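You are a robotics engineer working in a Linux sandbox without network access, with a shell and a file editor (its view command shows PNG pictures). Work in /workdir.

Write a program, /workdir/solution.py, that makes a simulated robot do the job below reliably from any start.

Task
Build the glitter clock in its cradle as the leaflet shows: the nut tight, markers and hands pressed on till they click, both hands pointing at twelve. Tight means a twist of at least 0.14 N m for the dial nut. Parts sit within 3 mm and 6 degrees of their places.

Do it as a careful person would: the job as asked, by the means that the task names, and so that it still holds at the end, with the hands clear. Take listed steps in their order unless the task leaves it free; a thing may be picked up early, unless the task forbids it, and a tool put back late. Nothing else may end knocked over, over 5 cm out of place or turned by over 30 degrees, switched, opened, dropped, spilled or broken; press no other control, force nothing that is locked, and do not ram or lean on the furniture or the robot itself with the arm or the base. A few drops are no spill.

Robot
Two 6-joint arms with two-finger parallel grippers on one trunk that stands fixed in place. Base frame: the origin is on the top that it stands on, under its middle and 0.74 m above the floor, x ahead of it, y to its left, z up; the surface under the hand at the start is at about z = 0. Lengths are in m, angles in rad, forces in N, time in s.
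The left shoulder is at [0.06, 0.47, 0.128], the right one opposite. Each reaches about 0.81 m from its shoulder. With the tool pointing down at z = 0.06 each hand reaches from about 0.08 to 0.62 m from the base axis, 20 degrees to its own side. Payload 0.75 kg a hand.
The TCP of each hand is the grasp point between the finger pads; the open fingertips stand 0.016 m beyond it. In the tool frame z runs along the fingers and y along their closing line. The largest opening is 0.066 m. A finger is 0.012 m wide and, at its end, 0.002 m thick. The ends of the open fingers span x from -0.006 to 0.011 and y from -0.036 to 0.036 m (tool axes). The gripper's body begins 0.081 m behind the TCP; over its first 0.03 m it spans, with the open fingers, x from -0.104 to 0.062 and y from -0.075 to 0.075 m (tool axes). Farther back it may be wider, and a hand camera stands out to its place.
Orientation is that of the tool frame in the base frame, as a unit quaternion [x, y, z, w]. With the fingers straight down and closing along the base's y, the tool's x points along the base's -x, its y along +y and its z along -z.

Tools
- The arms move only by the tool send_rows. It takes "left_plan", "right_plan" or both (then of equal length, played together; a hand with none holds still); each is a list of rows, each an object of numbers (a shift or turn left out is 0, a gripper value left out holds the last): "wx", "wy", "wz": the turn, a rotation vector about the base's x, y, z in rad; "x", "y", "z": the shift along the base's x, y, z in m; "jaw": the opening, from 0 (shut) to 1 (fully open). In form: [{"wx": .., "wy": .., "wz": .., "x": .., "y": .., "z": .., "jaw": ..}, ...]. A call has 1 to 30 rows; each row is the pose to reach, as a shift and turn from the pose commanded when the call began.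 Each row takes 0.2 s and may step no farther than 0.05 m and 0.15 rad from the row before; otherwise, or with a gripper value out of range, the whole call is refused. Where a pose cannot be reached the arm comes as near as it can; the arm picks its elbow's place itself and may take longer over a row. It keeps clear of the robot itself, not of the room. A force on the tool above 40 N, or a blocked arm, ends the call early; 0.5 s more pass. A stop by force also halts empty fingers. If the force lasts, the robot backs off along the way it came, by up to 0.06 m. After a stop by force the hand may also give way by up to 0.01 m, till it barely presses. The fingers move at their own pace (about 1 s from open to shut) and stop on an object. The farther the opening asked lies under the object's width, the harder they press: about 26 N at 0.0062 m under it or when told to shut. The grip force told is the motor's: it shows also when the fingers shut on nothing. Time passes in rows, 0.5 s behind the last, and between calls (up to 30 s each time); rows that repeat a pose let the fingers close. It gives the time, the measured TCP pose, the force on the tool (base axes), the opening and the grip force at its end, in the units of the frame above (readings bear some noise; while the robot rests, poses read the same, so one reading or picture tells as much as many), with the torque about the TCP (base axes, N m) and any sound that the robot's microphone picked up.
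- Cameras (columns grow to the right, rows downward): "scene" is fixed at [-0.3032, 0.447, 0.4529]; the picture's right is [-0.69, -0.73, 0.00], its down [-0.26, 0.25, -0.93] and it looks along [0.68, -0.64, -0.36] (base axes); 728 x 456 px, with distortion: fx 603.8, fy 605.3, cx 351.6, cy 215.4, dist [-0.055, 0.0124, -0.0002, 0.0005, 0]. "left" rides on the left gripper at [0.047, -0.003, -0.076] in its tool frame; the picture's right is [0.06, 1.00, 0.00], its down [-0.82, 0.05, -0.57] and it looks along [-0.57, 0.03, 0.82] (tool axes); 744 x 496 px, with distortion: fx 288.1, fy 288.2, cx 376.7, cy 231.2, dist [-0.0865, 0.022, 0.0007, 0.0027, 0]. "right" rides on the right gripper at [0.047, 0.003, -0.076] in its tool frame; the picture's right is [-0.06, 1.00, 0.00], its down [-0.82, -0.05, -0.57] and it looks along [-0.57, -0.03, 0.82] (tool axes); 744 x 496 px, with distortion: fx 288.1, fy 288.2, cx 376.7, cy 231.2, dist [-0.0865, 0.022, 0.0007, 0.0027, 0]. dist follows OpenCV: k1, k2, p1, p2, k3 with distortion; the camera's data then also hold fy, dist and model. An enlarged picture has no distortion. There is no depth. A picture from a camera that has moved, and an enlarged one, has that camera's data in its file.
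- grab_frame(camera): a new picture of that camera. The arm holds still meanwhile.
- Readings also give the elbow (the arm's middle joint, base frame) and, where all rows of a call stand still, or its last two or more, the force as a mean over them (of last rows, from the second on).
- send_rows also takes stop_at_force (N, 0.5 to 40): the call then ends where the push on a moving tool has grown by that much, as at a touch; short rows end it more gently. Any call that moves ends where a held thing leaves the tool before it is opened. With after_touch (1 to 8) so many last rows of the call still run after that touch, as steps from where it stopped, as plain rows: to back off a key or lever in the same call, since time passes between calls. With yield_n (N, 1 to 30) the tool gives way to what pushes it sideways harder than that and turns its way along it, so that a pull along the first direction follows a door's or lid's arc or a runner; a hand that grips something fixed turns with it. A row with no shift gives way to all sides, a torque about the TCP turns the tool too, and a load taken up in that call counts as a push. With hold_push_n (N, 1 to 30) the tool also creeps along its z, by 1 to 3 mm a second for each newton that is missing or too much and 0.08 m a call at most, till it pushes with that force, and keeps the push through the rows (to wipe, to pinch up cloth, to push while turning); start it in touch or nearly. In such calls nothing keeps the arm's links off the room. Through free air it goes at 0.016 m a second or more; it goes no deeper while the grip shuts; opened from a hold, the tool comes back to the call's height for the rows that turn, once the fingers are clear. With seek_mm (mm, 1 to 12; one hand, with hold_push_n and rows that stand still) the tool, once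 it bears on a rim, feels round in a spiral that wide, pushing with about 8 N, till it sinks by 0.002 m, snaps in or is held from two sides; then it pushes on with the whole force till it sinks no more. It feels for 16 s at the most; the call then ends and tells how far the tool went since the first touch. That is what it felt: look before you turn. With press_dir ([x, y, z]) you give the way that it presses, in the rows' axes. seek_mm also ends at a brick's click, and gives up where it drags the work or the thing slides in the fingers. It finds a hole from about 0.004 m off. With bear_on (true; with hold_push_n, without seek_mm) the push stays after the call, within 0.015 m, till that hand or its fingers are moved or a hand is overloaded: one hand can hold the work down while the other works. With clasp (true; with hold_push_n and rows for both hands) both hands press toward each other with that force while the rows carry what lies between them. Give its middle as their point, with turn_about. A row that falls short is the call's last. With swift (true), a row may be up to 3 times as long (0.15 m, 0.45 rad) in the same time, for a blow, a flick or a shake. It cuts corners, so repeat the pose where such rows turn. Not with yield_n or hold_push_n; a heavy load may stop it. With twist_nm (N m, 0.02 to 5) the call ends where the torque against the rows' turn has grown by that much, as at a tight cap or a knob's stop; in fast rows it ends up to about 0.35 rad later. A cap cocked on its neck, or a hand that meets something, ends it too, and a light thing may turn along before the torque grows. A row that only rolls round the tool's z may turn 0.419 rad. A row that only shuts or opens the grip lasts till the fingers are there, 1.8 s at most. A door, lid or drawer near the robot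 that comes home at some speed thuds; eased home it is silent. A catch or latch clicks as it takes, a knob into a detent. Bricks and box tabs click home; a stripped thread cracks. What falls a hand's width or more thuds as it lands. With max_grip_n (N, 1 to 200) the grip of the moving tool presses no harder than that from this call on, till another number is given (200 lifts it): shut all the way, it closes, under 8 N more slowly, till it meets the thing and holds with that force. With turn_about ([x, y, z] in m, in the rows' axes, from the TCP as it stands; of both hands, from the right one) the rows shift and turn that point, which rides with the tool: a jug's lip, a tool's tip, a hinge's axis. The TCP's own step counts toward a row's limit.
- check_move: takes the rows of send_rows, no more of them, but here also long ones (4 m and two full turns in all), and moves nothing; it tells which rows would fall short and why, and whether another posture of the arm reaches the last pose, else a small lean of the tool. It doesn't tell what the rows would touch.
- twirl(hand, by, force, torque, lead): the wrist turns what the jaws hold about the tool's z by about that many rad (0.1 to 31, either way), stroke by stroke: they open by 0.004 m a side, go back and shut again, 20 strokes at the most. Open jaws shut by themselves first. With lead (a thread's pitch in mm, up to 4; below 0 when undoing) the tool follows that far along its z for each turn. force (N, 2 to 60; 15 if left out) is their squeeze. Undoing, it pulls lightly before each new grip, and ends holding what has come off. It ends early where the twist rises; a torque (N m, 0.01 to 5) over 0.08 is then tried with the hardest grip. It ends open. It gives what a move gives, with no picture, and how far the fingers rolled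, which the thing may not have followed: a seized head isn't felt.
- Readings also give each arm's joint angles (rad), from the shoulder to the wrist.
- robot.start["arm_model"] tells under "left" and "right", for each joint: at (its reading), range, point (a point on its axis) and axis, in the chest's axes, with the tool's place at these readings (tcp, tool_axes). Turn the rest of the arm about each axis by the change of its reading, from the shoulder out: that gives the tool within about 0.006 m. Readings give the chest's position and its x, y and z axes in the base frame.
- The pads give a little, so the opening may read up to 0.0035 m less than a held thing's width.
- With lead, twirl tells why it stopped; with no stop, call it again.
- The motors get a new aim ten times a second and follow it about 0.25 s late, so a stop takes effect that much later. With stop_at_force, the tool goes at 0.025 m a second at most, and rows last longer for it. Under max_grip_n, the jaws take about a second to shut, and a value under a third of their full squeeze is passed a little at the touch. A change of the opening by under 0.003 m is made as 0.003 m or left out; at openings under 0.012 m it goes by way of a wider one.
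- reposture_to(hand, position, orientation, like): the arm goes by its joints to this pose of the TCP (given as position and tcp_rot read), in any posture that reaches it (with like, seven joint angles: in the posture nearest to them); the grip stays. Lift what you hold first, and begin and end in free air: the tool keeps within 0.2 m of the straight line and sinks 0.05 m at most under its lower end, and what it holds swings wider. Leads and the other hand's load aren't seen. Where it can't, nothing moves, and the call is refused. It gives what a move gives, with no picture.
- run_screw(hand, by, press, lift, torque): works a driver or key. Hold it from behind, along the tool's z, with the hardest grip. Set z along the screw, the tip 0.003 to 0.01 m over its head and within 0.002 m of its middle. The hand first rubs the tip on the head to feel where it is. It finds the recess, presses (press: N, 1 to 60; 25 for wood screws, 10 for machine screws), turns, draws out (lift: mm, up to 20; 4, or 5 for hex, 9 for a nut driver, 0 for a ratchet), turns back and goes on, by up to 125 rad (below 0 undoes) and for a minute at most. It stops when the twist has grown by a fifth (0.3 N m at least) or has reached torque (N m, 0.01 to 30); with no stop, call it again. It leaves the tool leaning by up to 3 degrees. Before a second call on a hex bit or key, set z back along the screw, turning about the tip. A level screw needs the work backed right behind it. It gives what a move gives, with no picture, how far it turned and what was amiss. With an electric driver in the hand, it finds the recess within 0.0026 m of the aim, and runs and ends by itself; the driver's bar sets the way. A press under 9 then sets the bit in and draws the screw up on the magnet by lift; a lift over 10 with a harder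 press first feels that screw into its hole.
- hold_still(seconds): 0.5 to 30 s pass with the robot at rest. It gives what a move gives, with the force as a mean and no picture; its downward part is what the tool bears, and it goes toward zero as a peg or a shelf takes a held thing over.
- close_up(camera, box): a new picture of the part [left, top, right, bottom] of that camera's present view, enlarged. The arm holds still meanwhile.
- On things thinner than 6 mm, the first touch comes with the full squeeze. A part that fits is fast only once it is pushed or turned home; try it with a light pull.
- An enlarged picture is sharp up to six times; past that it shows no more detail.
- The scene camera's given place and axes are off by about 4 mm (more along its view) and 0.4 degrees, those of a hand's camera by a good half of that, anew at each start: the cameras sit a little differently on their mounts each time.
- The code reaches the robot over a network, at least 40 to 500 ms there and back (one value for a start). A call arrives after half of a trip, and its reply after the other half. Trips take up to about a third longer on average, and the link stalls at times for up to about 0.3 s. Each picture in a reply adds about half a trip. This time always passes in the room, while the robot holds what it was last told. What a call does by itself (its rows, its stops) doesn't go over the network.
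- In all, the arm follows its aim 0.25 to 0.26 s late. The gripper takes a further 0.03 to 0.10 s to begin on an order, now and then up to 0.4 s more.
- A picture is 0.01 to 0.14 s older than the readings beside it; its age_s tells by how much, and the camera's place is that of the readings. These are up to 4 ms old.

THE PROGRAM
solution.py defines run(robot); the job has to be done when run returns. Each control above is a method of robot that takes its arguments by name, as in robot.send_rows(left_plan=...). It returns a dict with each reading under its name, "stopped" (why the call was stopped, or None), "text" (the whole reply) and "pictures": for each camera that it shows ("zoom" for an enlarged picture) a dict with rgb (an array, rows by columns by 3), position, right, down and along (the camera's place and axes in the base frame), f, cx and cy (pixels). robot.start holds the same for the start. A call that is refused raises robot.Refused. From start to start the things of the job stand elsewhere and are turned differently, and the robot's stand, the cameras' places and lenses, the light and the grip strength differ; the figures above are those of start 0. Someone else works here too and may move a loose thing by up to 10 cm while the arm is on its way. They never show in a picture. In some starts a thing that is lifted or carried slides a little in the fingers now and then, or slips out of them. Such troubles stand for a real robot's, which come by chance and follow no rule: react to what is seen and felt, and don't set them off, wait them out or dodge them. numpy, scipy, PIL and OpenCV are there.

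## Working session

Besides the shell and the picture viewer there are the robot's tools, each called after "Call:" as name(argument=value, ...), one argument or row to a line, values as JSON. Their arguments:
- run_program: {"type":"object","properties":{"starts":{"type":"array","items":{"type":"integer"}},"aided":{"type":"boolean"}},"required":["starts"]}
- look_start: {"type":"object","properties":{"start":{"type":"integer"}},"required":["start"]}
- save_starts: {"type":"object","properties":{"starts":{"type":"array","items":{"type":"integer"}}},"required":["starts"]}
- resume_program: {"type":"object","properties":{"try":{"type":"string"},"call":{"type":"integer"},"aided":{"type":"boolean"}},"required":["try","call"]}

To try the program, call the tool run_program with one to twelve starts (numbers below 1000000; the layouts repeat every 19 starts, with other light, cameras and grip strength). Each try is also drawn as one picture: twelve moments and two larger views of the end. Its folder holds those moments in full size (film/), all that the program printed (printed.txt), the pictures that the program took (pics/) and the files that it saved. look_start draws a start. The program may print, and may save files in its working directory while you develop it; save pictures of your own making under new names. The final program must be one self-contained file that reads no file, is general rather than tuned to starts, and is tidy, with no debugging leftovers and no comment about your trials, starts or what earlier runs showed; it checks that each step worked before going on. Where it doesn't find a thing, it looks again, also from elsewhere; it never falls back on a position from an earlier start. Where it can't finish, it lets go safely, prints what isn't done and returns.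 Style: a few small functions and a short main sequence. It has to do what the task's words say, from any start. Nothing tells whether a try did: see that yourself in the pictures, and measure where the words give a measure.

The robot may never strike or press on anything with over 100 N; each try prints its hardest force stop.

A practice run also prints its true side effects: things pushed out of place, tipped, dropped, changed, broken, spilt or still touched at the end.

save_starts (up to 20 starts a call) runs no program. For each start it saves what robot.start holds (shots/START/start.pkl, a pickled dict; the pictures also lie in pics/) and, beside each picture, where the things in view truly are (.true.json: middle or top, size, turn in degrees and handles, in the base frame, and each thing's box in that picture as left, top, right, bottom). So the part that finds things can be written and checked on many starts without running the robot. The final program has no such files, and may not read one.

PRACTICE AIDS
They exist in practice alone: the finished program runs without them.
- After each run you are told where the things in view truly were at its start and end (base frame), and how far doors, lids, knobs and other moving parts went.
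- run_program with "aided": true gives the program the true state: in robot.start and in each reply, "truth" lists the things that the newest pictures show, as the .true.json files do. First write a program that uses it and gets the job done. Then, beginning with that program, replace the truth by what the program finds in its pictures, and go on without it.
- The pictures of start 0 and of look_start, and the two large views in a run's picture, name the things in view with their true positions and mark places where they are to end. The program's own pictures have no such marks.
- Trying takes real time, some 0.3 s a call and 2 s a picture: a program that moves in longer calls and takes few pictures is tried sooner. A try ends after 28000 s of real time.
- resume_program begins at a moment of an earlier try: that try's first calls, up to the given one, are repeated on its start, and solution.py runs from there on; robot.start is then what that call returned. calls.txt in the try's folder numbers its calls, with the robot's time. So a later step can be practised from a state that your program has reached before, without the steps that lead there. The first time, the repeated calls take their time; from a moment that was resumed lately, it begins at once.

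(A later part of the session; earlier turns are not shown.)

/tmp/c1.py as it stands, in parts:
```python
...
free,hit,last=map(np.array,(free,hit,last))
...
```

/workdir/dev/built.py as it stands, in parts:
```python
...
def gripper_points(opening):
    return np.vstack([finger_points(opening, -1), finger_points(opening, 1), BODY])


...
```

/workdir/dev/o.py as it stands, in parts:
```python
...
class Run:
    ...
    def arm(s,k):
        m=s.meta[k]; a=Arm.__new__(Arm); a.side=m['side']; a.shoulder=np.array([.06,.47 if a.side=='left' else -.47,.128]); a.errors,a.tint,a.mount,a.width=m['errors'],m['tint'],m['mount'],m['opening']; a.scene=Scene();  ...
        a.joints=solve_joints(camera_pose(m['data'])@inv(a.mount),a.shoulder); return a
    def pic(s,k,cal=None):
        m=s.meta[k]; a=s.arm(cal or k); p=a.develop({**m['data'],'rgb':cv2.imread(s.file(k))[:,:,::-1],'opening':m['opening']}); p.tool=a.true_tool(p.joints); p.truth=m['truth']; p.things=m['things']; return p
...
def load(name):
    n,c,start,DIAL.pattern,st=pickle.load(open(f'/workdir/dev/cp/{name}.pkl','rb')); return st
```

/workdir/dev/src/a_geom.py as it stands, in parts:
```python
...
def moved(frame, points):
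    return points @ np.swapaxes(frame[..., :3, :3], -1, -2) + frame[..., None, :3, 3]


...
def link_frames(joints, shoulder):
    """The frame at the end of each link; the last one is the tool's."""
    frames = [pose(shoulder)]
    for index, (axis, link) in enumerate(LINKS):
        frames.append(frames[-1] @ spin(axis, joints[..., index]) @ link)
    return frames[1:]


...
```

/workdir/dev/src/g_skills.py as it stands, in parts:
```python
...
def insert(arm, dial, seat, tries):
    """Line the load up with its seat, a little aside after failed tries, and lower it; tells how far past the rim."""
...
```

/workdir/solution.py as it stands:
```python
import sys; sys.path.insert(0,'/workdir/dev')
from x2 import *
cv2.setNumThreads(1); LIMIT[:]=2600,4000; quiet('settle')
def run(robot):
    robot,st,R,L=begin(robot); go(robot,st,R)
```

```bash
cd /workdir; cat dev/s.sh dev/f.sh dev/x2.py; bash dev/s.sh 051 | cut -c1-220 | head -80
```

```text
#!/bin/bash
# brief log summary of runs
for d in /workdir/runs/$1*; do echo "== $d"; grep -v "^  pic " $d/log.txt | grep -E "${2:-TROUBLE|FAILED|FINISHED|Error|MOVED|REACH|\] stopped.*(force|blocked|left)|thud|crack|examined unknown|pointing}" | cut -c1-200; grep STEP $d/log.txt | tail -1; done
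#!/bin/bash
# f.sh RUN from to [lines]: a stretch of a log
awk "/$2/,/$3/" /workdir/runs/$1/log.txt | cut -c1-170 | awk '/^  pic/{printf "p%s ",$2; next}{print}' | grep -v "view \|adjust" | head -${4:-30}
"""dev main: the job with a checkpoint after each step; resumes from the checkpoint it is started at"""
import sys; sys.path.insert(0,'/workdir/dev')
from h import *
import h_job
from h_job import *
del log
import builtins,traceback
_l=builtins.log
def quiet(*tags): builtins.log=lambda *a: None if str(a[0]).strip().startswith(tags) else _l(*a)
np.set_printoptions(linewidth=200,formatter={'float':lambda v:f'{v:5.1f}'})
def T(robot,names=('adle',' nut','dial','ment')):
    robot.grab_frame(camera='right'); log('      TRUTH',[(x['name'][-6:],x['centre'],x['yaw'],x['tilt']) for x in robot.truth if x['name'][-4:] in names])
def begin(robot):
    robot=Counted(robot)
    if robot.start['t']>1:
        name,st,r=restore(robot); R,L=st['R'],st['L']
        for a in(L,R):
            for k,v in dict(aimed=a.joints,snapped=False,rounds=0,held_width=0).items(): a.__dict__.setdefault(k,v)
            a.note(r)
        for t in R.scene.things: t.__dict__.setdefault('setbacks',0)
        R.scene.__dict__.setdefault('stand',R.scene.fixed[-1])
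    else:
        scene=Scene(); R,L=Arm(robot,'right',scene),Arm(robot,'left',scene); st=dict(R=R,L=L,done=0)
    R.partner,L.partner=L,R
    return robot,st,R,L
def go(robot,st,R,steps=None):
    for i in steps or range(st['done'],len(STEPS)):
        t0=time.process_time()
        try: ok=attempt(R,*STEPS[i])
        except Exception: log(traceback.format_exc()); raise
        log('  cpu',round(time.process_time()-t0,1))
        if not ok: log('FAILED',STEPS[i][0]); return
        st['done']=i+1; checkpoint(robot,f's{i:02d}',st)
    park(R); log('FINISHED',robot.t,robot.n)
== /workdir/runs/051_start19
TROUBLE the marker at 8 the fingers did not get hold of the small marker in a pocket
TROUBLE the marker at 10 the fingers did not get hold of the lying small marker
TROUBLE the marker at 11 the dial is no longer where it was
TROUBLE the marker at 11 the dial is no longer where it was
TROUBLE the marker at 11 the dial is no longer where it was
TROUBLE the marker at 11 the dial is no longer where it was
TROUBLE the marker at 11 the dial is no longer where it was
TROUBLE the marker at 11 the dial is no longer where it was
FAILED the marker at 11
STEP the marker at 11 5 t 2390.3 call 1249
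== /workdir/runs/051_start21
  [87 send_rows] stopped in row 22 (right hand): the held thing left the tool; the commanded pose is now the measured one []
TROUBLE the movement the right arm was stopped on its way: stopped in row 22 (right hand): the held thing left the tool; the commanded pose is now the measured one
TROUBLE the movement the movement has slipped out of the fingers
TROUBLE the movement the movement cannot be made out
TROUBLE the movement the movement cannot be made out
TROUBLE the movement the movement cannot be made out
TROUBLE the movement the movement cannot be made out
FAILED the movement
STEP the movement 5 t 399.4 call 219
== /workdir/runs/051_start22
  [91 send_rows] stopped in row 7 (right hand): the held thing left the tool; the commanded pose is now the measured one []
TROUBLE the movement the right arm was stopped on its way: stopped in row 7 (right hand): the held thing left the tool; the commanded pose is now the measured one
TROUBLE the movement the movement has slipped out of the fingers
  MOVED movement [176.6  33.7   0.0] [ 76.9 -112.8  -0.2] 0.7815387778490694 201.6370046850599
  pointing 1.4 [ -0.3  -0.1  -0.0 -29.2  20.3  24.4]
  pointing 0.2 [  0.3  -0.2  -0.6 -17.3  10.6   4.2]
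FINISHED 1963.4 1102
STEP the minute hand's direction 0 t 1952.4 call 1096
== /workdir/runs/051_start23
TROUBLE the marker at 9 the large marker has not clicked
  [534 send_rows] REACH ["d out of reach, approached as far as the arm can: row 2 (row 2: the arm would meet the robot's body; short by 0.006 m and 0.0 rad)"]
TROUBLE the marker at 1 the hand met something
  [556 send_rows] stopped in row 4 (right hand): the force on the tool passed its limit at 40 N (the readings are from after the stop); the commanded pose is now the measured one []
TROUBLE the marker at 1 the hand met something
  [576 send_rows] stopped in row 20 (right hand): the force on the tool passed its limit at 57 N (the readings are from after the stop); the commanded pose is now the measured one []
TROUBLE the marker at 1 the right arm was stopped on its way: stopped in row 20 (right hand): the force on the tool passed its limit at 57 N (the readings are from after the stop); the commanded pose 
  [597 send_rows] stopped in row 3 (right hand): the force on the tool passed its limit at 40 N (the readings are from after the stop); the commanded pose is now the measured one []
TROUBLE the marker at 1 the hand met something
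  [619 send_rows] stopped in row 3 (right hand): the force on the tool passed its limit at 40 N (the readings are from after the stop); the commanded pose is now the measured one []
TROUBLE the marker at 1 the hand met something
  [642 send_rows] stopped in row 3 (right hand): the force on the tool passed its limit at 47 N (the readings are from after the stop); the commanded pose is now the measured one []
TROUBLE the marker at 1 the hand met something
FAILED the marker at 1
STEP the marker at 1 0 t 856.4 call 488
```

```bash
cd /workdir; cat dev/o.py; ls runs | tail -12; ls runs/051_start19 runs/051_start19/film | head -50
```

```text
"""offline: pictures of a run"""
import sys; sys.path.insert(0,'/workdir/dev')
from h import *
import json,importlib,cv2
builtins.log=print
_top=sorted(f for f in os.listdir('/workdir/dev/src') if f.endswith('.py'))[-1][:-3]
globals().update({k:v for k,v in vars(importlib.import_module(_top)).items() if not k.startswith('__')})
class Run:
    def __init__(s,name):
        s.dir=sorted(glob.glob(f'/workdir/runs/{name}*'))[0]; s.meta={}; f=open(s.dir+'/meta.pkl','rb')
        while True:
            try: m=pickle.load(f); s.meta[m['k']]=m
            except EOFError: break
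        s.files=[(p[:-5]+'.png',json.load(open(p))) for p in sorted(glob.glob(s.dir+'/pics/*.json')) if '.true' not in p]
        for m in s.meta.values():
            if m['pattern'] is not None: DIAL.pattern=m['pattern']
    def file(s,k):
        m=s.meta[k]; c=[f for f,j in s.files if abs(j['f']-m['data']['f'])<.06 and np.abs(np.subtract(j['position'],m['data']['position'])).max()<1e-4 and abs(j['cx']-m['data']['cx'])<.06]
        n=sum(1 for i in s.meta if i<k and s.meta[i]['data']['f']==m['data']['f'] and s.meta[i]['data']['cx']==m['data']['cx'] and np.abs(np.subtract(s.meta[i]['data']['position'],m['data']['position'])).max()<1e-4)
        return c[min(n,len(c)-1)]
    def arm(s,k):
        m=s.meta[k]; a=Arm.__new__(Arm); a.side=m['side']; a.shoulder=np.array([.06,.47 if a.side=='left' else -.47,.128]); a.errors,a.tint,a.mount,a.width=m['errors'],m['tint'],m['mount'],m['opening']; a.scene=Scene(); a.load=a.hold=None
        a.joints=solve_joints(camera_pose(m['data'])@inv(a.mount),a.shoulder); return a
    def pic(s,k,cal=None):
        m=s.meta[k]; a=s.arm(cal or k); p=a.develop({**m['data'],'rgb':cv2.imread(s.file(k))[:,:,::-1],'opening':m['opening']}); p.tool=a.true_tool(p.joints); p.truth=m['truth']; p.things=m['things']; return p
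def show(p,size=None,gain=170):
    im=np.clip(p.data['rgb']*(gain/p.white[1]),0,255).astype(np.uint8)[:,:,::-1].copy()
    return im if size is None else cv2.resize(im,size,interpolation=cv2.INTER_AREA)
def dots(im,p,pts,col=(0,255,0),r=20):
    for a in p.project(np.reshape(pts,(-1,3))): cv2.circle(im,tuple(int(v) for v in np.clip(a,-1e4,1e4)*16),r,col,-1,cv2.LINE_AA,4)
    return im
def draw(p,shape,T,reach=1,count=120,size=None,im=None):
    im=show(p) if im is None else im
    pts,n,mk=contour(p,shape,T,count); uv=p.project(moved(T,pts)); sh,cl,shown=find_edges(p,shape.material,uv,n,mk,reach*MM*p.pixels_per_metre(T[:3,3]))
    for a,b,c,d in zip(uv,n,sh,cl):
        cv2.circle(im,tuple(int(v) for v in a*16),24,(0,255,0) if d>.3 else (0,0,255),-1,cv2.LINE_AA,4)
        if d>.3: cv2.line(im,tuple(int(v) for v in a*16),tuple(int(v) for v in (a+b*c)*16),(255,255,0),1,cv2.LINE_AA,4)
    return im if size is None else cv2.resize(im,size,interpolation=cv2.INTER_AREA)
def mont(ims,cols,size=None,name='/tmp/m1.png'):
    if size: ims=[cv2.resize(i,size,interpolation=cv2.INTER_AREA) for i in ims]
    ims=list(ims)+[ims[0]*0]*(-len(ims)%cols); cv2.imwrite(name,np.vstack([np.hstack(ims[i:i+cols]) for i in range(0,len(ims),cols)]))
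if __name__=='__main__':
    r=Run(sys.argv[1]); cols=int(sys.argv[2]); w=int(sys.argv[3]); ims=[]
    for k in map(int,sys.argv[4:]):
        im=show(r.pic(k)); sc=min(w/im.shape[1],w*.75/im.shape[0]); im=cv2.resize(im,None,fx=sc,fy=sc,interpolation=cv2.INTER_AREA); c=np.zeros((int(w*.75)+1,w+1,3),np.uint8); c[:im.shape[0],:im.shape[1]]=im; cv2.putText(c,str(k),(4,18),0,.6,(0,0,255),2); ims.append(c)
    mont(ims,cols)
def load(name):
    n,c,start,DIAL.pattern,st=pickle.load(open(f'/workdir/dev/cp/{name}.pkl','rb')); return st
048_start3
048_start5
048_start6
049_start15
049_start16
049_start17
049_start18
050_start17
051_start19
051_start21
051_start22
051_start23
runs/051_start19:
calls.txt
film
film.png
log.txt
meta.pkl
pics
printed.txt
solution.py

runs/051_start19/film:
00_0s.png
01_54s.png
02_109s.png
03_229s.png
04_363s.png
05_564s.png
06_771s.png
07_955s.png
08_1179s.png
09_1618s.png
10_1995s.png
11_2442s.png
```

```bash
cd /workdir; bash dev/f.sh 051_start19 "STEP the marker at 11 0" "STEP the marker at 11 2" 70; echo; bash dev/f.sh 051_start19 "STEP the marker at 8 0" "STEP the marker at 8 1" 30
```

```text
STEP the marker at 11 0 t 1729.2 call 910
p274 p275 p276 p277    recognise [('small marker', 0.28), ('hour hand', 0.19), ('lying small marker', 0.85), ('lying small marker', 0.75)]
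p278 p279    recognise [('small marker', 0.26), ('hour hand', 0.2), ('lying small marker', 0.81), ('lying small marker', 0.71)]
  examined lying small marker [486.2  26.6   6.6] -107 0.81
  plan lying small marker right inf 8.4
  plan lying small marker right 17.8 8.4
  plan lying small marker left inf 3.3
  plan lying small marker left 13.9 3.3
  offset [ 14.4   2.5]
p291 p292 p293 p294    recognise [('small marker', 0.25), ('hour hand', 0.15), ('lying small marker', 0.77), ('lying small marker', 0.74)]
p295 p296    recognise [('small marker', 0.25), ('hour hand', 0.17), ('lying small marker', 0.77), ('lying small marker', 0.72)]
  examined lying small marker [484.8  24.5   6.9] -108 0.77
  plan lying small marker left inf 3.1
  plan lying small marker left 13.6 3.1
p297    hover [ -0.2   0.2   0.2  -0.1  -0.4   2.6] 0.76
   down [ -0.6   1.5  -1.5   3.3   2.8  -4.4]
   gripped 0.0109 [  0.6  -0.5   1.6  -2.0  -0.6   3.0]
p298    hold [  0.2  -0.0  -0.3   0.5 -10.9   2.1] 0.9 0.0109
p299    hold [ -0.0  -0.2  -0.4   1.7  -8.4  -5.2] 0.88 0.0109
   lower [  1.5  -1.0   2.4  -4.2  -4.9  -0.8] [ -1.1   3.2  -1.4]
p300 p301 p302 p303    recognise [('small marker', 0.28), ('hour hand', 0.1), ('lying small marker', 0.78), ('lying small marker', 0.7)]
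p304 p305    recognise [('small marker', 0.23), ('hour hand', 0.1), ('lying small marker', 0.82), ('lying small marker', 0.72)]
  examined lying small marker [225.1 -39.1   6.4] -119 0.82
  plan lying small marker right 3.5 0.6
  plan lying small marker right 7.4 0.6
  plan lying small marker left inf 1.7
  plan lying small marker left 11.1 1.7
p306    hover [  0.5  -0.1   0.2   0.4   1.3   6.3] 0.8
   down [  1.4   1.2   1.4   3.7  -3.2   2.7]
   gripped 0.0117 [  0.2  -0.9  -0.0   1.1   1.4   4.3]
p307    hold [ -0.2  -0.0  -0.3  -0.7 -26.7  -3.5] 1.02 0.0117
p308    hold [  0.2   0.2   0.1  -2.3  -8.2  -2.6] 0.97 0.0117
   lower [  1.0  -0.6  -0.2  -4.1   1.2  -3.8] [ -2.9  -3.4  -1.0]
p309 p310 p311 p312    recognise [('small marker', 0.74), ('hour hand', 0.17), ('lying small marker', 0.29), ('lying small marker', 0.26)]
  examined small marker [221.6 -61.5   7.9] 102 0.74
  plan small marker right 1.9 0.0
p313    hover [  0.1   0.1   0.1  -0.0   1.5   1.9] 0.67
   down [  1.4   1.4  -0.5   0.3  -4.1   0.9]
   gripped 0.0117 [ -1.2   0.4  -1.7   2.1  -2.0  -1.3]
p314    hold [  0.2   0.3  -0.1   1.7  24.6  -6.3] 0.85 0.0117
p315    hold [  0.1  -0.1  -0.1   0.4   5.7   1.1] 0.85 0.0117
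p316    sight [ -0.1  -1.1   0.5  -0.8  -1.1   4.8] 0.22 13
TROUBLE the marker at 11 the dial is no longer where it was
p317 p318 p319 p320 p321 p322 p323 p324 p325    hold [  0.4   0.1   0.1  -1.5  -2.4  -0.2] 0.97 0.0117
   lower [  0.4   1.8   0.4   4.9   2.2  -1.0] [ -1.1  -7.1  -1.5]
STEP the marker at 11 1 t 1989.0 call 1041
p326 p327 p328 p329   measured dial [407.3 -239.6  42.0] 179.0 0.88
p330 p331 p332 p333    recognise [('small marker', 0.72), ('hour hand', 0.15), ('lying small marker', 0.32), ('lying small marker', 0.35)]
  examined small marker [160.7 -58.2   7.7] -137 0.72
  plan small marker right 1.9 0.0
p334    hover [ -0.1  -0.1   0.0   0.7   1.4  -1.4] 0.72
   down [ -0.1   1.8   3.3  12.8   2.5  -3.4]
   gripped 0.0117 [  0.0   0.3   0.1   0.3   0.6  -0.7]
p335    hold [ -0.0   0.1  -0.0  -0.9   9.1   1.3] 0.45 0.0117
p336    hold [  0.3   0.1  -0.1   0.3  23.0   0.4] 0.73 0.0117
p337    sight [ -0.0  -0.2   0.4  -1.0  -0.5   1.7] 0.22 13
TROUBLE the marker at 11 the dial is no longer where it was
p338 p339 p340 p341 p342 p343 p344 p345 p346    hold [  0.3   0.1  -0.1  -2.8  17.5   2.4] 0.87 0.0117
   lower [ -0.7   0.6  -0.0   0.3  -1.3   2.6] [ -0.5  -2.8  -1.3]
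STEP the marker at 11 2 t 2099.3 call 1099

STEP the marker at 8 0 t 1292.5 call 687
p197 p198 p199 p200    recognise [('small marker', 0.64), ('hour hand', 0.22), ('lying small marker', 0.32), ('lying small marker', 0.3), ('small marker in a pocket', 0.78)]
  examined small marker in a pocket [355.7  33.7  12.0] -158 0.78
  plan small marker in a pocket right 4.0 1.6
p201    hover [ -0.0  -0.4   0.1  -0.9  -0.3   1.5] 0.89
   down [  1.5   0.5   0.6   3.0  -6.1   0.5]
   gripped 0.0 [  2.9   3.9   9.1  16.8 -10.8  -1.1]
TROUBLE the marker at 8 the fingers did not get hold of the small marker in a pocket
p202 p203 p204 p205 p206 p207 p208 p209 STEP the marker at 8 1 t 1346.2 call 719
```

```bash
cd /workdir/dev; python3 o.py 051_start19 3 520 316 337 315 201 272 273; grep "sight" /workdir/runs/051_start19/log.txt | awk '{print $(NF-1),$NF}' | tr '\n' ';'
```

```text
0.7 42;0.82 49;0.33 86;0.87 269;0.86 261;0.58 213;0.58 194;0.59 198;0.59 193;0.6 199;0.62 200;0.63 203;0.63 204;0.62 202;0.6 197;0.62 205;0.49 45;0.37 30;0.77 139;0.74 126;0.59 103;0.48 80;0.87 154;0.84 149;0.68 91;0.55 76;0.63 106;0.61 90;0.62 91;0.77 132;0.72 121;0.7 119;0.64 107;0.47 75;0.45 65;0.82 141;0.86 137;0.45 41;0.37 31;0.22 13;0.22 13;0.19 12;0.19 12;0.19 12;0.2 12;
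```

View /tmp/m1.png

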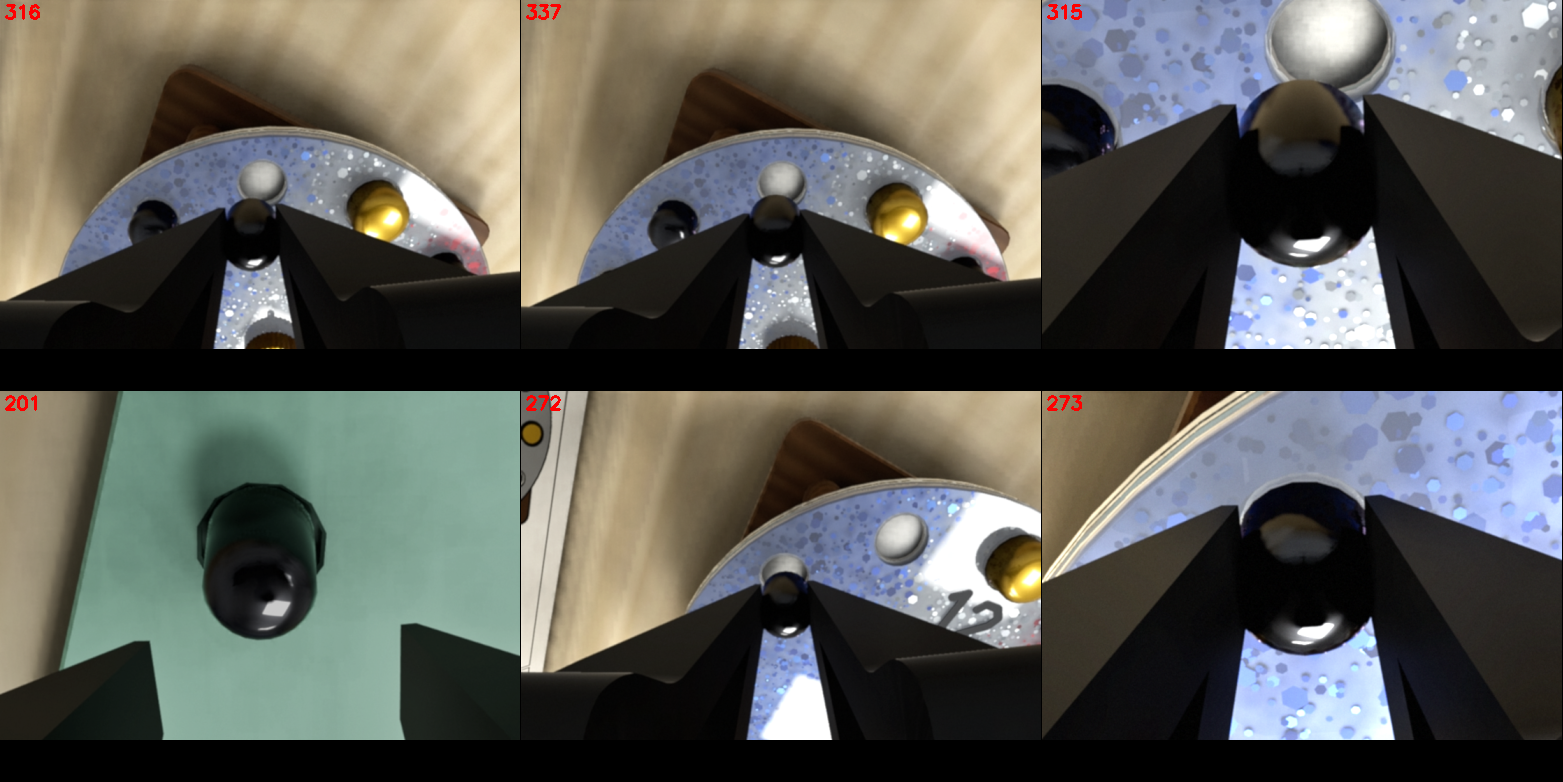

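```bash
cd /workdir; grep -n "pic 201 \|pic 202 " runs/051_start19/log.txt; sed -n '695,706p' runs/051_start19/calls.txt | cut -c1-260; bash dev/f.sh 051_start19 "STEP the marker at 8 1" "STEP the marker at 11 0" 70 | grep -v "hold \|sight\|recognise"
```

```text
517:  pic 201 call 695 t 1305.2
522:  pic 202 call 705 t 1327.9
695 1305.4 s close_up
696 1307.6 s send_rows
697 1309.8 s send_rows
698 1311.7 s send_rows
699 1313.6 s send_rows
700 1315.8 s send_rows
701 1318.3 s send_rows
702 1321.6 s send_rows
703 1326.7 s send_rows
704 1327.9 s send_rows
705 1328.1 s grab_frame
706 1330.2 s send_rows
STEP the marker at 8 1 t 1346.2 call 719
  examined small marker in a pocket [358.7  35.7  12.2] 106 0.71
  plan small marker in a pocket right 3.9 1.5
p214    hover [ -0.5   0.1   0.1  -2.6   0.4   3.3] 0.72
   down [ -1.2  -1.5   1.8  -2.8   3.1   2.9]
   gripped 0.0114 [ -0.5   1.0  -0.4   6.8   6.3   3.6]
   lower [ -0.6  -0.4   1.3   9.7  -0.2  -5.1] [  1.4   1.3   0.4]
  [754 send_rows] None ['heard: snap']
   pressed 0 4.9 True
  cpu 4.0
CHECKPOINT s14 call 758 t 1417.5
STEP the marker at 10 0 t 1417.5 call 758
  examined lying small marker [196.1 112.7   6.0] 15 0.68
  plan lying small marker right inf 3.3
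  plan lying small marker right 10.3 3.3
  plan lying small marker left 13.9 1.5
  plan lying small marker left 11.6 1.5
p227    hover [  0.0  -0.2  -0.1   0.2  -0.2   4.7] 0.54
   down [  0.1  -1.2   0.8  -1.4  -2.3   1.4]
   gripped 0.0 [  0.5   1.6   6.8  11.6  -4.6  -3.3]
p228 p229 p230 p231 p232 p233 p234 p235 STEP the marker at 10 1 t 1488.1 call 795
  examined lying small marker [197.5 113.0   6.0] 16 0.68
  plan lying small marker right inf 3.3
  plan lying small marker right 10.4 3.3
  plan lying small marker left 13.5 1.5
  plan lying small marker left 11.6 1.5
p242    hover [  0.1  -0.3  -0.1   0.2  -0.1  -1.7] 0.59
   down [  0.6  -1.2  -0.6  -3.8  -3.8  -2.7]
   gripped 0.0114 [ -0.6  -1.9   0.1  -9.4  -2.5   4.9]
   lower [ -0.2   1.8   0.2   2.0   6.3  -6.6] [ -0.4   0.5   0.1]
  examined lying small marker [139.9 -57.6   6.5] 80 0.7
  plan lying small marker right inf 1.8
  plan lying small marker right 8.1 1.8
  plan lying small marker left inf 1.7
  plan lying small marker left 11.3 1.7
p251    hover [  0.3   0.3  -0.2   0.1  -0.3   9.0] 0.91
   down [ -0.2   0.3  -0.4  -1.2   0.4  -1.6]
   gripped 0.0114 [ -0.5   0.5  -0.2  -1.0   2.3  -1.6]
   lower [ -1.7   0.4   0.1   0.9   0.3   8.3] [  0.1  -1.7  -0.7]
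  examined lying small marker [138.4 -60.5   6.4] -99 0.76
  plan lying small marker right 3.7 0.6
  plan lying small marker right 7.2 0.6
  plan lying small marker left 6.6 0.6
  plan lying small marker left 10.3 0.6
p260    hover [  0.3  -0.1  -0.0   0.2   1.2  -5.6] 0.87
   down [ -0.5  -0.2  -0.8  -8.2   0.0   3.2]
   gripped 0.0117 [ -0.7   0.2  -0.3  -8.2   0.0   3.2]
   lower [  0.1  -0.3  -0.1   1.1  -1.9   1.6] [  3.2   1.3   2.1]
```

```bash
cd /workdir; bash dev/f.sh 051_start23 "STEP the marker at 9 0" "TROUBLE the marker at 1 the right" 70 | grep -v "recognise"
```

```text
STEP the marker at 9 0 t 652.3 call 367
  examined large marker [304.1  80.8  12.8] 94 0.72
  plan large marker right 3.8 1.4
p109    hover [ -0.1  -0.0   0.0  -0.9   1.4  -1.2] 0.71
   down [ -1.4  -0.3  -1.4   1.0   4.5   4.0]
   gripped 0.0144 [  0.7   0.2  -2.8  -3.4  -2.4  -0.4]
p110    hold [ -0.2  -0.2   0.4   1.3 -33.9  -8.4] 0.78 0.0144
p111    hold [ -0.4   0.2   0.1   2.5  -2.8   4.3] 0.82 0.0144
p112    sight [  0.6  -0.1   0.4   0.6  -0.5  -1.5] 0.77 124
p113    hold [ -0.1  -0.1   0.2   1.3 -12.3  -1.8] 0.8 0.0144
p114    sight [  0.2  -0.0   0.2   0.3  -0.4   0.2] 0.83 110
   lower [ -0.2  -0.1   1.3   0.7   1.9   1.1] [ -0.6  -0.7  -1.7]
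p115    hold [ -0.3  -0.1   0.4  -0.4 -31.0  -1.8] 0.71 0.0144
   pressed 0 3.8 False
p116    sight [ -0.3  -0.5  -0.2  -1.3   0.4  11.6] 0.74 148
   lower [ -0.6   1.7   2.2   6.6  -4.2   1.1] [ -0.8  -1.0   2.6]
p117    sight [  0.3   0.1   0.1  -0.6   1.0   0.1] 0.72 133
   lower [  0.0   0.4   2.4   3.5  -1.2   1.6] [ -0.8  -1.5   2.6]
p118    sight [ -0.1   0.0  -0.1  -0.5  -0.2   0.2] 0.74 137
   lower [  0.2   0.3   3.0   2.8  -3.2   1.1] [ -4.3  -4.6  -2.6]
TROUBLE the marker at 9 the large marker has not clicked
p119 p120 p121 p122 p123 p124 p125 p126 STEP the marker at 9 1 t 795.0 call 451
  examined large marker [395.4 -167.0  58.9] 179 0.52
  plan large marker right 1.9 0.1
p131    hover [  0.4  -1.3  -0.1   0.8   0.1  -0.5] 0.5
   down [ -0.4  -0.6  -0.4  -2.9   3.7  -3.4]
   gripped 0.0144 [  0.2  -0.3  -0.3  -2.5   0.9  -1.8]
p132    hold [ -0.5   0.0   0.0  -0.3  -5.7   0.6] 0.45 0.0144
p133    hold [  0.0   0.1   0.3   1.7 -21.2  -1.7] 0.57 0.0144
p134    sight [ -0.3   0.0   0.0  -1.8   0.7   3.1] 0.58 100
p135    hold [  0.1   0.1   0.1   1.0  -1.0  -1.9] 0.43 0.0144
p136    sight [  0.1  -0.1   0.1  -1.1   0.4  -0.4] 0.52 86
   lower [  0.3   0.2   3.4  -0.9  -5.6  -2.6] [  3.2   2.4   2.3]
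  [484 send_rows] None ['heard: snap']
p137    hold [ -0.9   0.1  -0.1   0.4  -3.3  -0.4] 0.52 0.0144
   pressed 0 4.7 True
  cpu 8.5
CHECKPOINT s08 call 488 t 856.4
STEP the marker at 1 0 t 856.4 call 488
  examined lying small marker [162.1 -169.7   7.3] 165 0.88
  plan lying small marker right 11.2 1.4
  plan lying small marker right 8.3 1.4
  plan lying small marker left inf 3.2
  plan lying small marker left 13.4 3.2
p144    hover [ -0.1   0.2   0.1   0.3   0.1  -5.0] 0.95
   down [ -0.6   0.3  -1.0  -1.0   1.1  -2.3]
   gripped 0.0117 [ -0.3   0.5  -0.8  -0.8   0.8  -1.1]
p145    hold [  0.1   0.2  -0.2  -1.0 -18.7  -4.4] 0.91 0.0117
p146    hold [ -0.6  -0.2   0.2   0.4  11.8   0.5] 0.9 0.0117
   lower [  0.7   0.9   1.4   4.1  -2.2   4.5] [  0.3  -2.7  -0.9]
  examined lying small marker [179.8 -101.2   7.0] 79 0.81
  plan lying small marker right 4.4 0.7
  plan lying small marker right 7.2 0.7
  plan lying small marker left 6.6 0.4
  plan lying small marker left 10.4 0.4
p153    hover [  0.3  -0.2   0.4  -0.1  -2.5   3.8] 0.96
   down [ -0.6   0.2  -0.9  -1.5   1.5   5.7]
   gripped 0.0113 [ -0.1   0.2  -0.6   1.3  -1.3   2.4]
p154    hold [ -0.4   0.1  -0.3  -1.3 -38.3  -5.8] 0.99 0.0113
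p155    hold [  0.3   0.3   0.3  -0.7  21.0   0.3] 0.92 0.0113
  [534 send_rows] REACH ["d out of reach, approached as far as the arm can: row 2 (row 2: the arm would meet the robot's body; short by 0.006 m and 0.0 rad)"]
TROUBLE the marker at 1 the hand met something
p156 p157 p158 p159 p160 p161 p162 p163 p164    hold [  0.1  -0.3  -0.3   0.7 -28.5  -4.3] 0.96 0.0113
  [556 send_rows] stopped in row 4 (right hand): the force on the tool passed its limit at 40 N (the readings are from after the stop); the commanded pose is now the meas
```

```bash
cd /workdir/dev; cat /tmp/c4.py | head -40; cat > /tmp/q1.py <<'E'
import sys; sys.path.insert(0,'/workdir/dev')
from o import *
r=Run('051_start23'); p=r.pic(155); a=r.arm(155)
print(p.tool, a.joints)
fr=link_frames(a.joints,a.shoulder)
for f in fr: print(f[:3,3])
pts=moved(fr[-1],gripper_points(FULL_OPENING))
print('foot',norm(np.maximum(np.abs(pts-a.shoulder*(1,1,0))-FOOT,0),axis=1).min(),'trunk',norm(pts[:,:2],axis=1).min(),pts[norm(pts[:,:2],axis=1).argmin()])
print(p.things)
E
python3 /tmp/q1.py | head -30; sed -n '528,536p' ../runs/051_start23/calls.txt
```

```text
import sys; sys.path.insert(0,'/tmp')
from c1 import *
print(why)
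st=load('044_start2_s00'); R=st['R']; R.errors=0*R.errors; R.scene=Scene()
g=R.gap(hit,.066); print(np.percentile(g,[0,50,90,95,99,100])); print(np.sort(g)[-10:])
for j in hit[g>0][:10]: print(j, link_frames(j,sh)[-1][:3,3])
[[ 0.6568 -0.4967  0.5673  0.1989]
 [-0.3788 -0.8679 -0.3214 -0.0999]
 [ 0.652  -0.0038 -0.7582  0.0362]
 [ 0.      0.      0.      1.    ]] [ 1.5375  0.4818  0.1139 -0.6493  1.393  -0.8755]
[ 0.06  -0.47   0.128]
[ 0.0664 -0.2783  0.3663]
[ 0.0747 -0.0301  0.1979]
[ 0.0747 -0.0301  0.1979]
[ 0.0747 -0.0301  0.1979]
[ 0.2027 -0.0986  0.0384]
foot 0.3150686665777169 trunk 0.06223819494457428 [ 0.0319 -0.0535  0.1733]
[('dial', array([[-0.2737,  0.9618,  0.0021,  0.3769],
       [-0.9618, -0.2737,  0.0035, -0.2309],
       [ 0.0039, -0.001 ,  1.    ,  0.042 ],
       [ 0.    ,  0.    ,  0.    ,  1.    ]])), ('cradle', array([[-0.266 ,  0.964 ,  0.0026,  0.3769],
       [-0.964 , -0.266 ,  0.0032, -0.231 ],
       [ 0.0038, -0.0016,  1.    ,  0.0002],
       [ 0.    ,  0.    ,  0.    ,  1.    ]])), ('movement', array([[-0.266 ,  0.964 ,  0.0026,  0.3769],
       [-0.964 , -0.266 ,  0.0032, -0.2309],
       [ 0.0038, -0.0016,  1.    ,  0.0295],
       [ 0.    ,  0.    ,  0.    ,  1.    ]])), ('tray', array([[ 1.    , -0.0064,  0.    ,  0.3049],
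       [ 0.0064,  1.    ,  0.    ,  0.0138],
       [ 0.    ,  0.    ,  1.    ,  0.    ],
       [ 0.    ,  0.    ,  0.    ,  1.    ]])), ('nut', array([[-0.2737,  0.9618,  0.0021,  0.3769],
       [-0.9618, -0.2737,  0.0035, -0.2308],
       [ 0.0039, -0.001 ,  1.    ,  0.052 ],
       [ 0.    ,  0.    ,  0.    ,  1.    ]])), ('large marker', array([[ 0.8582,  0.5133,  0.0021,  0.4404],
       [-0.5133,  0.8582,  0.0035, -0.2489],
       [ 0.    , -0.0041,  1.    ,  0.047 ],
       [ 0.    ,  0.    ,  0.    ,  1.    ]])), ('large marker', array([[-0.8736,  0.4866,  0.0021,  0.3589],
528 941.8 s send_rows
529 941.8 s close_up
530 946.9 s send_rows
531 951.9 s send_rows
532 954.6 s send_rows
533 954.7 s close_up
534 955.7 s send_rows
535 957.5 s send_rows
536 962.5 s send_rows
```

```bash
cd /workdir/dev; cat /tmp/c1.py; grep -l check_move *.py ../runs/*/solution.py | tail -3; cat $(grep -l check_move ../runs/*/solution.py | tail -1)
```

```text
import sys; sys.path.insert(0,'/workdir/dev')
from o import *
import re,collections
np.set_printoptions(precision=3,suppress=True,linewidth=200,formatter=None)
D=pickle.load(open('/workdir/dev/clear.pkl','rb')); sh=np.array([.06,-.47,.128])
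why=collections.Counter(); free=[]; hit=[]; last=[]
for i,(js,t) in enumerate(D):
    m=re.search(r'\(row (\d+): ([^;]*);',t)
    if not m: free+=list(js[8::3]); why['ok']+=1; continue
    k=int(m[1])-1; why[m[2],i%3==2,k>6]+=1
    if 'body' in m[2] and k>6: free+=list(js[6:k][::-1][:7:2]); hit.append(js[k]); last.append(js[k-1])
free,hit,last=map(np.array,(free,hit,last))
def pts(j): return moved(link_frames(j,sh)[-1],np.vstack([finger_points(.066,-1),finger_points(.066,1),BODY]))
if __name__=='__main__':
    print(why)
    P=pts(free).reshape(-1,3); a=[np.full((640,500,3),255,np.uint8) for _ in range(3)]
    def plot(im,x,y,c,r=0,oy=0):
        for u,v in zip((x*2000).astype(int),(630-oy-y*2000).astype(int)):
            if 0<=u<500 and 0<=v<640:
                if r: cv2.circle(im,(int(u),int(v)),r,c,-1)
                else: im[v,u]=c
    for im in a: im[:,::40]=(255,200,200); im[630::-40]=(255,200,200)
    r=norm(P[:,:2]-sh[:2],axis=1); s=r<.2; plot(a[0],r[s],P[s,2],(0,0,0))
    r2=norm(P[:,:2],axis=1); s=r2<.16; plot(a[1],r2[s],P[s,2],(0,0,0))
    s=(r<.2)&(P[:,2]<.04); plot(a[2],*(P[s,:2]-sh[:2]+(0.04,0.06)).T,(0,0,0))
    sc=Scene(); H=pts(hit); g=np.array([t.shape.distance(moved(inv(t.pose),H)) for t in sc.fixed[1:3]]); 
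    for w,ax in((0,a[1]),(1,a[0])):
        s=g.min(2).argmin(0)==w; q=H[s][np.arange(s.sum()),g[w][s].argmin(1)]; plot(ax,norm(q[:,:2]-sh[:2]*w,axis=1),q[:,2],(0,0,255),2); print(w,np.percentile(g[w][s].min(1),[0,5,25,50,75,95,100]))
    cv2.imwrite('/tmp/m1.png',np.hstack(a))
../runs/008_start0/solution.py
../runs/045_start2/solution.py
../runs/046_start2/solution.py
import sys; sys.path.insert(0,'/workdir/dev')
from x2 import *
import re
def run(robot):
    sc=Scene(); R=Arm(robot,'right',sc); g=np.random.default_rng(0); out=[]; t0=time.time()
    for n in range(6000):
        if time.time()-t0>270: break
        if len(out)%3==2: b=g.uniform(-90,40)*DEG; d=g.uniform(0.07,0.2); p=np.array([d*np.cos(b),d*np.sin(b),g.uniform(0.005,0.2)])
        else: b=g.uniform(-10,100)*DEG; d=g.uniform(0.1,0.22); p=R.shoulder*(1,1,0)+(d*np.cos(b),d*np.sin(b),g.uniform(0.005,0.12))
        tool=pose(p)@downward(R.bearing(p)+g.uniform(-2.6,2.6)*g.uniform(0.3,1),g.uniform(-50,30)*DEG*g.uniform(0,1))
        j=solve_joints(tool,R.shoulder)
        if not ((j>JOINT_LOW)&(j<JOINT_HIGH)).all(): continue
        back=pose(p+(0.12*np.array([np.cos(b),np.sin(b),0.3])),tool[:3,:3]); jb=solve_joints(back,R.shoulder)
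        if not ((jb>JOINT_LOW)&(jb<JOINT_HIGH)).all(): continue
        js=np.vstack([np.linspace(R.joints,jb,7)[1:],np.linspace(jb,j,25)[1:]])
        rows=[dict(zip(ROW_KEYS,s)) for s in difference(link_frames(js,R.shoulder)[-1]@pose(-TIP),R.reading@pose(-TIP)).tolist()]
        try: r=robot.check_move(right_plan=rows)
        except robot.Refused as e: continue
        out.append((js,r['text']))
    pickle.dump(out,open('/workdir/dev/clear.pkl','wb')); print(len(out),R.width)
    for js,t in out[:4]: print(t[:300])
```

```bash
cd /workdir/dev; cat > /tmp/c5.py <<'E'
import sys; sys.path.insert(0,'/tmp')
from c1 import *
print(why)
def tr(j):
    P=pts(j); r=norm(P[...,:2],axis=-1); k=r.argmin(1); return r.min(1),P[np.arange(len(j)),k],k
foot=lambda j: norm(np.maximum(np.abs(pts(j)-sh*(1,1,0))-FOOT,0),axis=-1).min(-1)-FOOT_DISTANCE
h=hit[foot(hit)>0.005]; r,p,k=tr(h); print(len(h)); 
for a,b,c in sorted(zip(r,p.tolist(),k))[::-1][:25]: print(round(a,3),np.round(b,3),c)
r,p,k=tr(free); print(np.percentile(r,[0,1,5,25]))
E
python3 /tmp/c5.py; python3 - <<'E'
import pickle
s=pickle.load(open('/workdir/shots/0/start.pkl','rb')); print(s.keys()); 
E
```

```text
Counter({'ok': 1416, ("the arm would meet the robot's body", False, True): 283, ('joint 6 at its end (1 is at the shoulder)', True, False): 46, ("the arm would meet the robot's body", True, True): 46, ('joint 6 at its end (1 is at the shoulder)', False, False): 27, ("the arm would meet the robot's body", False, False): 2, ('the arm is stretched', True, False): 1})
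46
0.048 [ 0.046 -0.012  0.096] 47
0.047 [-0.037 -0.029  0.265] 113
0.045 [ 0.037 -0.026  0.061] 110
0.037 [ 0.029 -0.022  0.083] 111
0.036 [-0.006 -0.035  0.182] 126
0.035 [-0.035 -0.006  0.287] 124
0.03 [ 0.007 -0.029  0.291] 124
0.029 [ 0.014 -0.025  0.078] 112
0.028 [0.024 0.015 0.115] 109
0.026 [-0.004 -0.026  0.265] 125
0.023 [0.021 0.009 0.114] 102
0.023 [0.022 0.007 0.148] 125
0.022 [ 0.004 -0.022  0.3  ] 124
0.022 [ 0.021 -0.002  0.105] 109
0.021 [0.021 0.005 0.213] 124
0.021 [ 0.02  -0.006  0.094] 110
0.021 [ 0.019 -0.009  0.114] 102
0.019 [0.019 0.001 0.195] 113
0.018 [0.016 0.009 0.165] 125
0.018 [-0.001 -0.018  0.124] 110
0.017 [ 0.017 -0.005  0.116] 109
0.017 [ 0.002 -0.017  0.108] 111
0.017 [-0.004 -0.016  0.124] 111
0.016 [ 0.002 -0.016  0.143] 111
0.016 [-0.016 -0.003  0.252] 113
[0.001 0.014 0.044 0.125]
dict_keys(['stopped', 'text', 't', 'left_position', 'left_tcp_rot', 'left_ft_force', 'left_torque', 'left_width', 'left_grip_force', 'left_joint angles', 'left_elbow', 'right_position', 'right_tcp_rot', 'right_ft_force', 'right_torque', 'right_width', 'right_grip_force', 'right_joint angles', 'right_elbow', 'chest position', 'chest axes', 'pictures', 'arm_model'])
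```

```bash
cd /workdir; bash dev/f.sh 051_start21 "STEP the movement 0" "STEP the movement 4" 40; bash dev/f.sh 051_start22 "STEP the movement 0" "STEP the dial" 40; grep -l "left the tool" runs/*/log.txt; grep -h -B6 "left the tool" runs/0[34]*/log.txt | cut -c1-150 | grep -v pic | head -40
```

```text
STEP the movement 0 t 70.4 call 39
p19 p20 p21 p22   measured cradle [308.0 -232.2   0.4] 165.7 0.7
p23 p24 p25 p26   measured movement [110.5 -327.2   0.4] 113.4 0.47
  plan movement right inf inf
  plan movement right 1.8 0.7
  plan movement left inf inf
p27    hover [ -0.2   0.4   0.2   2.8  -3.7  -1.4] 0.6
   down [  0.7   0.3   0.4   3.7   2.3  -3.5]
   gripped 0.0062 [  0.3   0.3   0.3   3.8   2.3  -3.5]
p28    hold [ -0.1   0.5   0.2 -14.9  -0.4  -2.6] 0.8 0.0062
p29    hold [  0.0  -0.2  -0.1  10.9   0.5  -0.7] 0.8 0.0062
   lower [  0.6   1.3   1.2   7.7  -5.5  -2.2] [  0.6   0.4   1.2]
p30 p31 p32 p33   measured movement [159.7 -80.2   1.1] 20.1 0.49
  plan movement right 3.7 0.0
p34    hover [  0.7  -0.0  -0.0   1.4   3.2   3.3] 0.52
   down [  0.0   1.1   0.4   2.1   0.0  -4.0]
   gripped 0.0548 [ -0.3   0.5   0.3  -1.7  -2.2  -1.3]
p35    hold [ -0.6  -0.0   0.2  -0.7   4.9   0.8] 0.58 0.0548
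  [87 send_rows] stopped in row 22 (right hand): the held thing left the tool; the commanded pose is now the measured one []
TROUBLE the movement the right arm was stopped on its way: stopped in row 22 (right hand): the held thing left the tool; the commanded pose is now the measured one
p36 p37 p38 p39 p40 p41 p42 p43 TROUBLE the movement the movement has slipped out of the fingers
  offset [ 10.9  -5.2]
p63 p64 p65 STEP the movement 2 t 280.2 call 151
p66 TROUBLE the movement the movement cannot be made out
p67 p68 p69 p70 p71 p72 p73 p74 STEP the movement 3 t 313.3 call 171
p75 TROUBLE the movement the movement cannot be made out
p76 p77 p78 p79 p80 p81 p82 p83 STEP the movement 4 t 346.9 call 191
STEP the movement 0 t 71.0 call 39
p19 p20 p21 p22   measured cradle [312.3 -240.4   0.6] -89.7 0.73
p23 p24 p25 p26   measured movement [ 52.9 -315.5   0.5] -67.1 0.68
  plan movement right inf inf
  plan movement right 1.8 0.7
  plan movement left inf inf
p27    hover [ -0.3   0.1  -0.1   2.7  -1.2  -1.5] 0.58
   down [  1.4  -0.9  -1.4  -1.8  -1.1   5.8]
   gripped 0.0063 [ -0.2   0.0  -0.4  -1.9   0.6  -7.1]
p28    hold [ -0.0   0.2  -0.1 -11.6   5.3  -4.4] 0.88 0.0063
p29    hold [  0.2  -0.2   0.3  10.4  -3.6   2.3] 0.83 0.0063
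   lower [  0.3   2.2   0.7   7.7   0.2  -3.5] [  0.4  -1.3  -0.6]
p30 p31 p32 p33   measured movement [ 80.5 -122.1   0.6] 0.2 0.74
  plan movement right 1.0 0.0
p34    hover [ -0.6   0.0   0.3  -2.2   2.4   0.2] 0.79
   down [  0.8  -1.8  -0.5  -8.1  -0.0  -0.8]
   gripped 0.0549 [  0.9  -1.2  -0.6  -2.5  -3.0   1.9]
p35    hold [  0.2   0.0   0.3  -0.7   0.9  -0.9] 0.76 0.0549
  [91 send_rows] stopped in row 7 (right hand): the held thing left the tool; the commanded pose is now the measured one []
TROUBLE the movement the right arm was stopped on its way: stopped in row 7 (right hand): the held thing left the tool; the commanded pose is now the measured one
p36 p37 p38 p39 p40 p41 p42 p43 TROUBLE the movement the movement has slipped out of the fingers
p44 p45 p46 p47 p48 p49 p50 p51   MOVED movement [176.6  33.7   0.0] [ 76.9 -112.8  -0.2] 0.7815387778490694 201.6370046850599
  offset [ -0.9   4.4]
p63 p64 p65 STEP the movement 2 t 279.9 call 155
p66 p67 p68 p69   measured movement [ 76.8 -112.9   0.7] -47.1 0.59
  plan movement right 2.6 1.2
p70    hover [  0.1   0.4   0.1   4.4  -2.3   1.8] 0.7
   down [ -0.7   1.5   0.1  -0.5   0.8  -4.3]
   gripped 0.0549 [  0.2   0.4  -0.1  -0.9  -1.0   7.3]
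p71    hold [  0.1   0.3  -0.1  -0.4   7.9  -1.4] 0.73 0.0549
p72    hold [  0.7   0.1  -0.3   4.7 -12.5   0.8] 0.5 0.0549
p73    sight [ -0.0   0.2  -0.0   0.1   0.1  -0.1] 0.94 57
p74    hold [  0.6  -0.1  -0.2  -2.3 -17.4  -4.9] 0.52 0.0549
p75    sight [ -0.4  -0.2   0.0   0.3   0.5  -1.9] 0.86 52
   tipped [ -1.9   0.5   0.8  -0.3  -3.3   2.3] [  0.0  -0.4  -2.2]
p76 p77   inspected movement [  1.2   0.1  -1.2  -3.0   6.2  -4.0] 0.33
  is_at movement [ -0.7   0.6  -0.4  -3.3   2.9  -1.7]
  cpu 10.4
CHECKPOINT s01 call 194 t 352.9
STEP the dial 0 t 352.9 call 194
runs/032_start0/log.txt
runs/044_start7/log.txt
runs/051_start21/log.txt
runs/051_start22/log.txt
3 0.0213 rolled 3.98 None T [0.0, -0.02, 0.03] F [ -1.7  -2.9   1.1] t 559.9
       [('cradle', [0.409, -0.237, 0.021], -180.0), ('vement', [0.41, -0.241, 0.056], -180.0), ('k dial', [0.409, -0.236, 0.051], -179.0), ('al nut', 
   off [ -4.2  -3.3   4.6 -101.4 193.3 -48.4]
4 0.0213 rolled 3.99 None T [0.0, -0.1, 0.1] F [  0.2  -1.3   4.8] t 573.2
       [('cradle', [0.407, -0.239, 0.021], 180.0), ('vement', [0.407, -0.244, 0.054], 180.0), ('k dial', [0.407, -0.239, 0.047], 180.0), ('al nut', [0
   off [ -4.5  -2.7   4.6 -127.9 225.8 -35.2]
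  [309 send_rows] stopped in row 13 (right hand): the held thing left the tool; the commanded pose is now the measured one []
5 0.021 rolled 3.99 stopped in row 13 (right hand): the held thing left the tool; the commanded pose is now the measured one T [0.06, -0.21, 0.01] F [
--
   settle [  0.1   0.9  -2.3  -2.6  -0.4   1.5]
   settle [  1.1  -0.5   0.1  -1.5   0.3  -2.3]
   settle [ -0.7   0.3   0.7   2.7   0.3  -2.3]
   gripped 0.0547 [  0.8  -0.5  -0.7  -2.6  -2.3   2.4]
   hold [  0.2   0.3   0.3   1.6   3.6   2.7] 0.73 0.0547
  [60 send_rows] stopped in row 5 (right hand): the held thing left the tool; the commanded pose is now the measured one []
TROUBLE the movement the right arm was stopped on its way: stopped in row 5 (right hand): the held thing left the tool; the commanded pose is now the 
```

```bash
cd /workdir/dev; python3 o.py 051_start21 3 520 34 35 41 66 75 40; sed -n '82,90p' ../runs/051_start21/calls.txt;  sed -n '86,93p' ../runs/051_start22/calls.txt
```

```text
82 159.6 s send_rows
83 161.4 s send_rows
84 163.7 s send_rows
85 166.6 s send_rows
86 166.7 s close_up
87 172.4 s send_rows
88 175.5 s send_rows
89 179.2 s send_rows
90 179.4 s grab_frame
86 166.9 s send_rows
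87 168.8 s send_rows
88 171.0 s send_rows
89 173.6 s send_rows
90 173.7 s close_up
91 176.3 s send_rows
92 179.3 s send_rows
93 183.7 s send_rows
```

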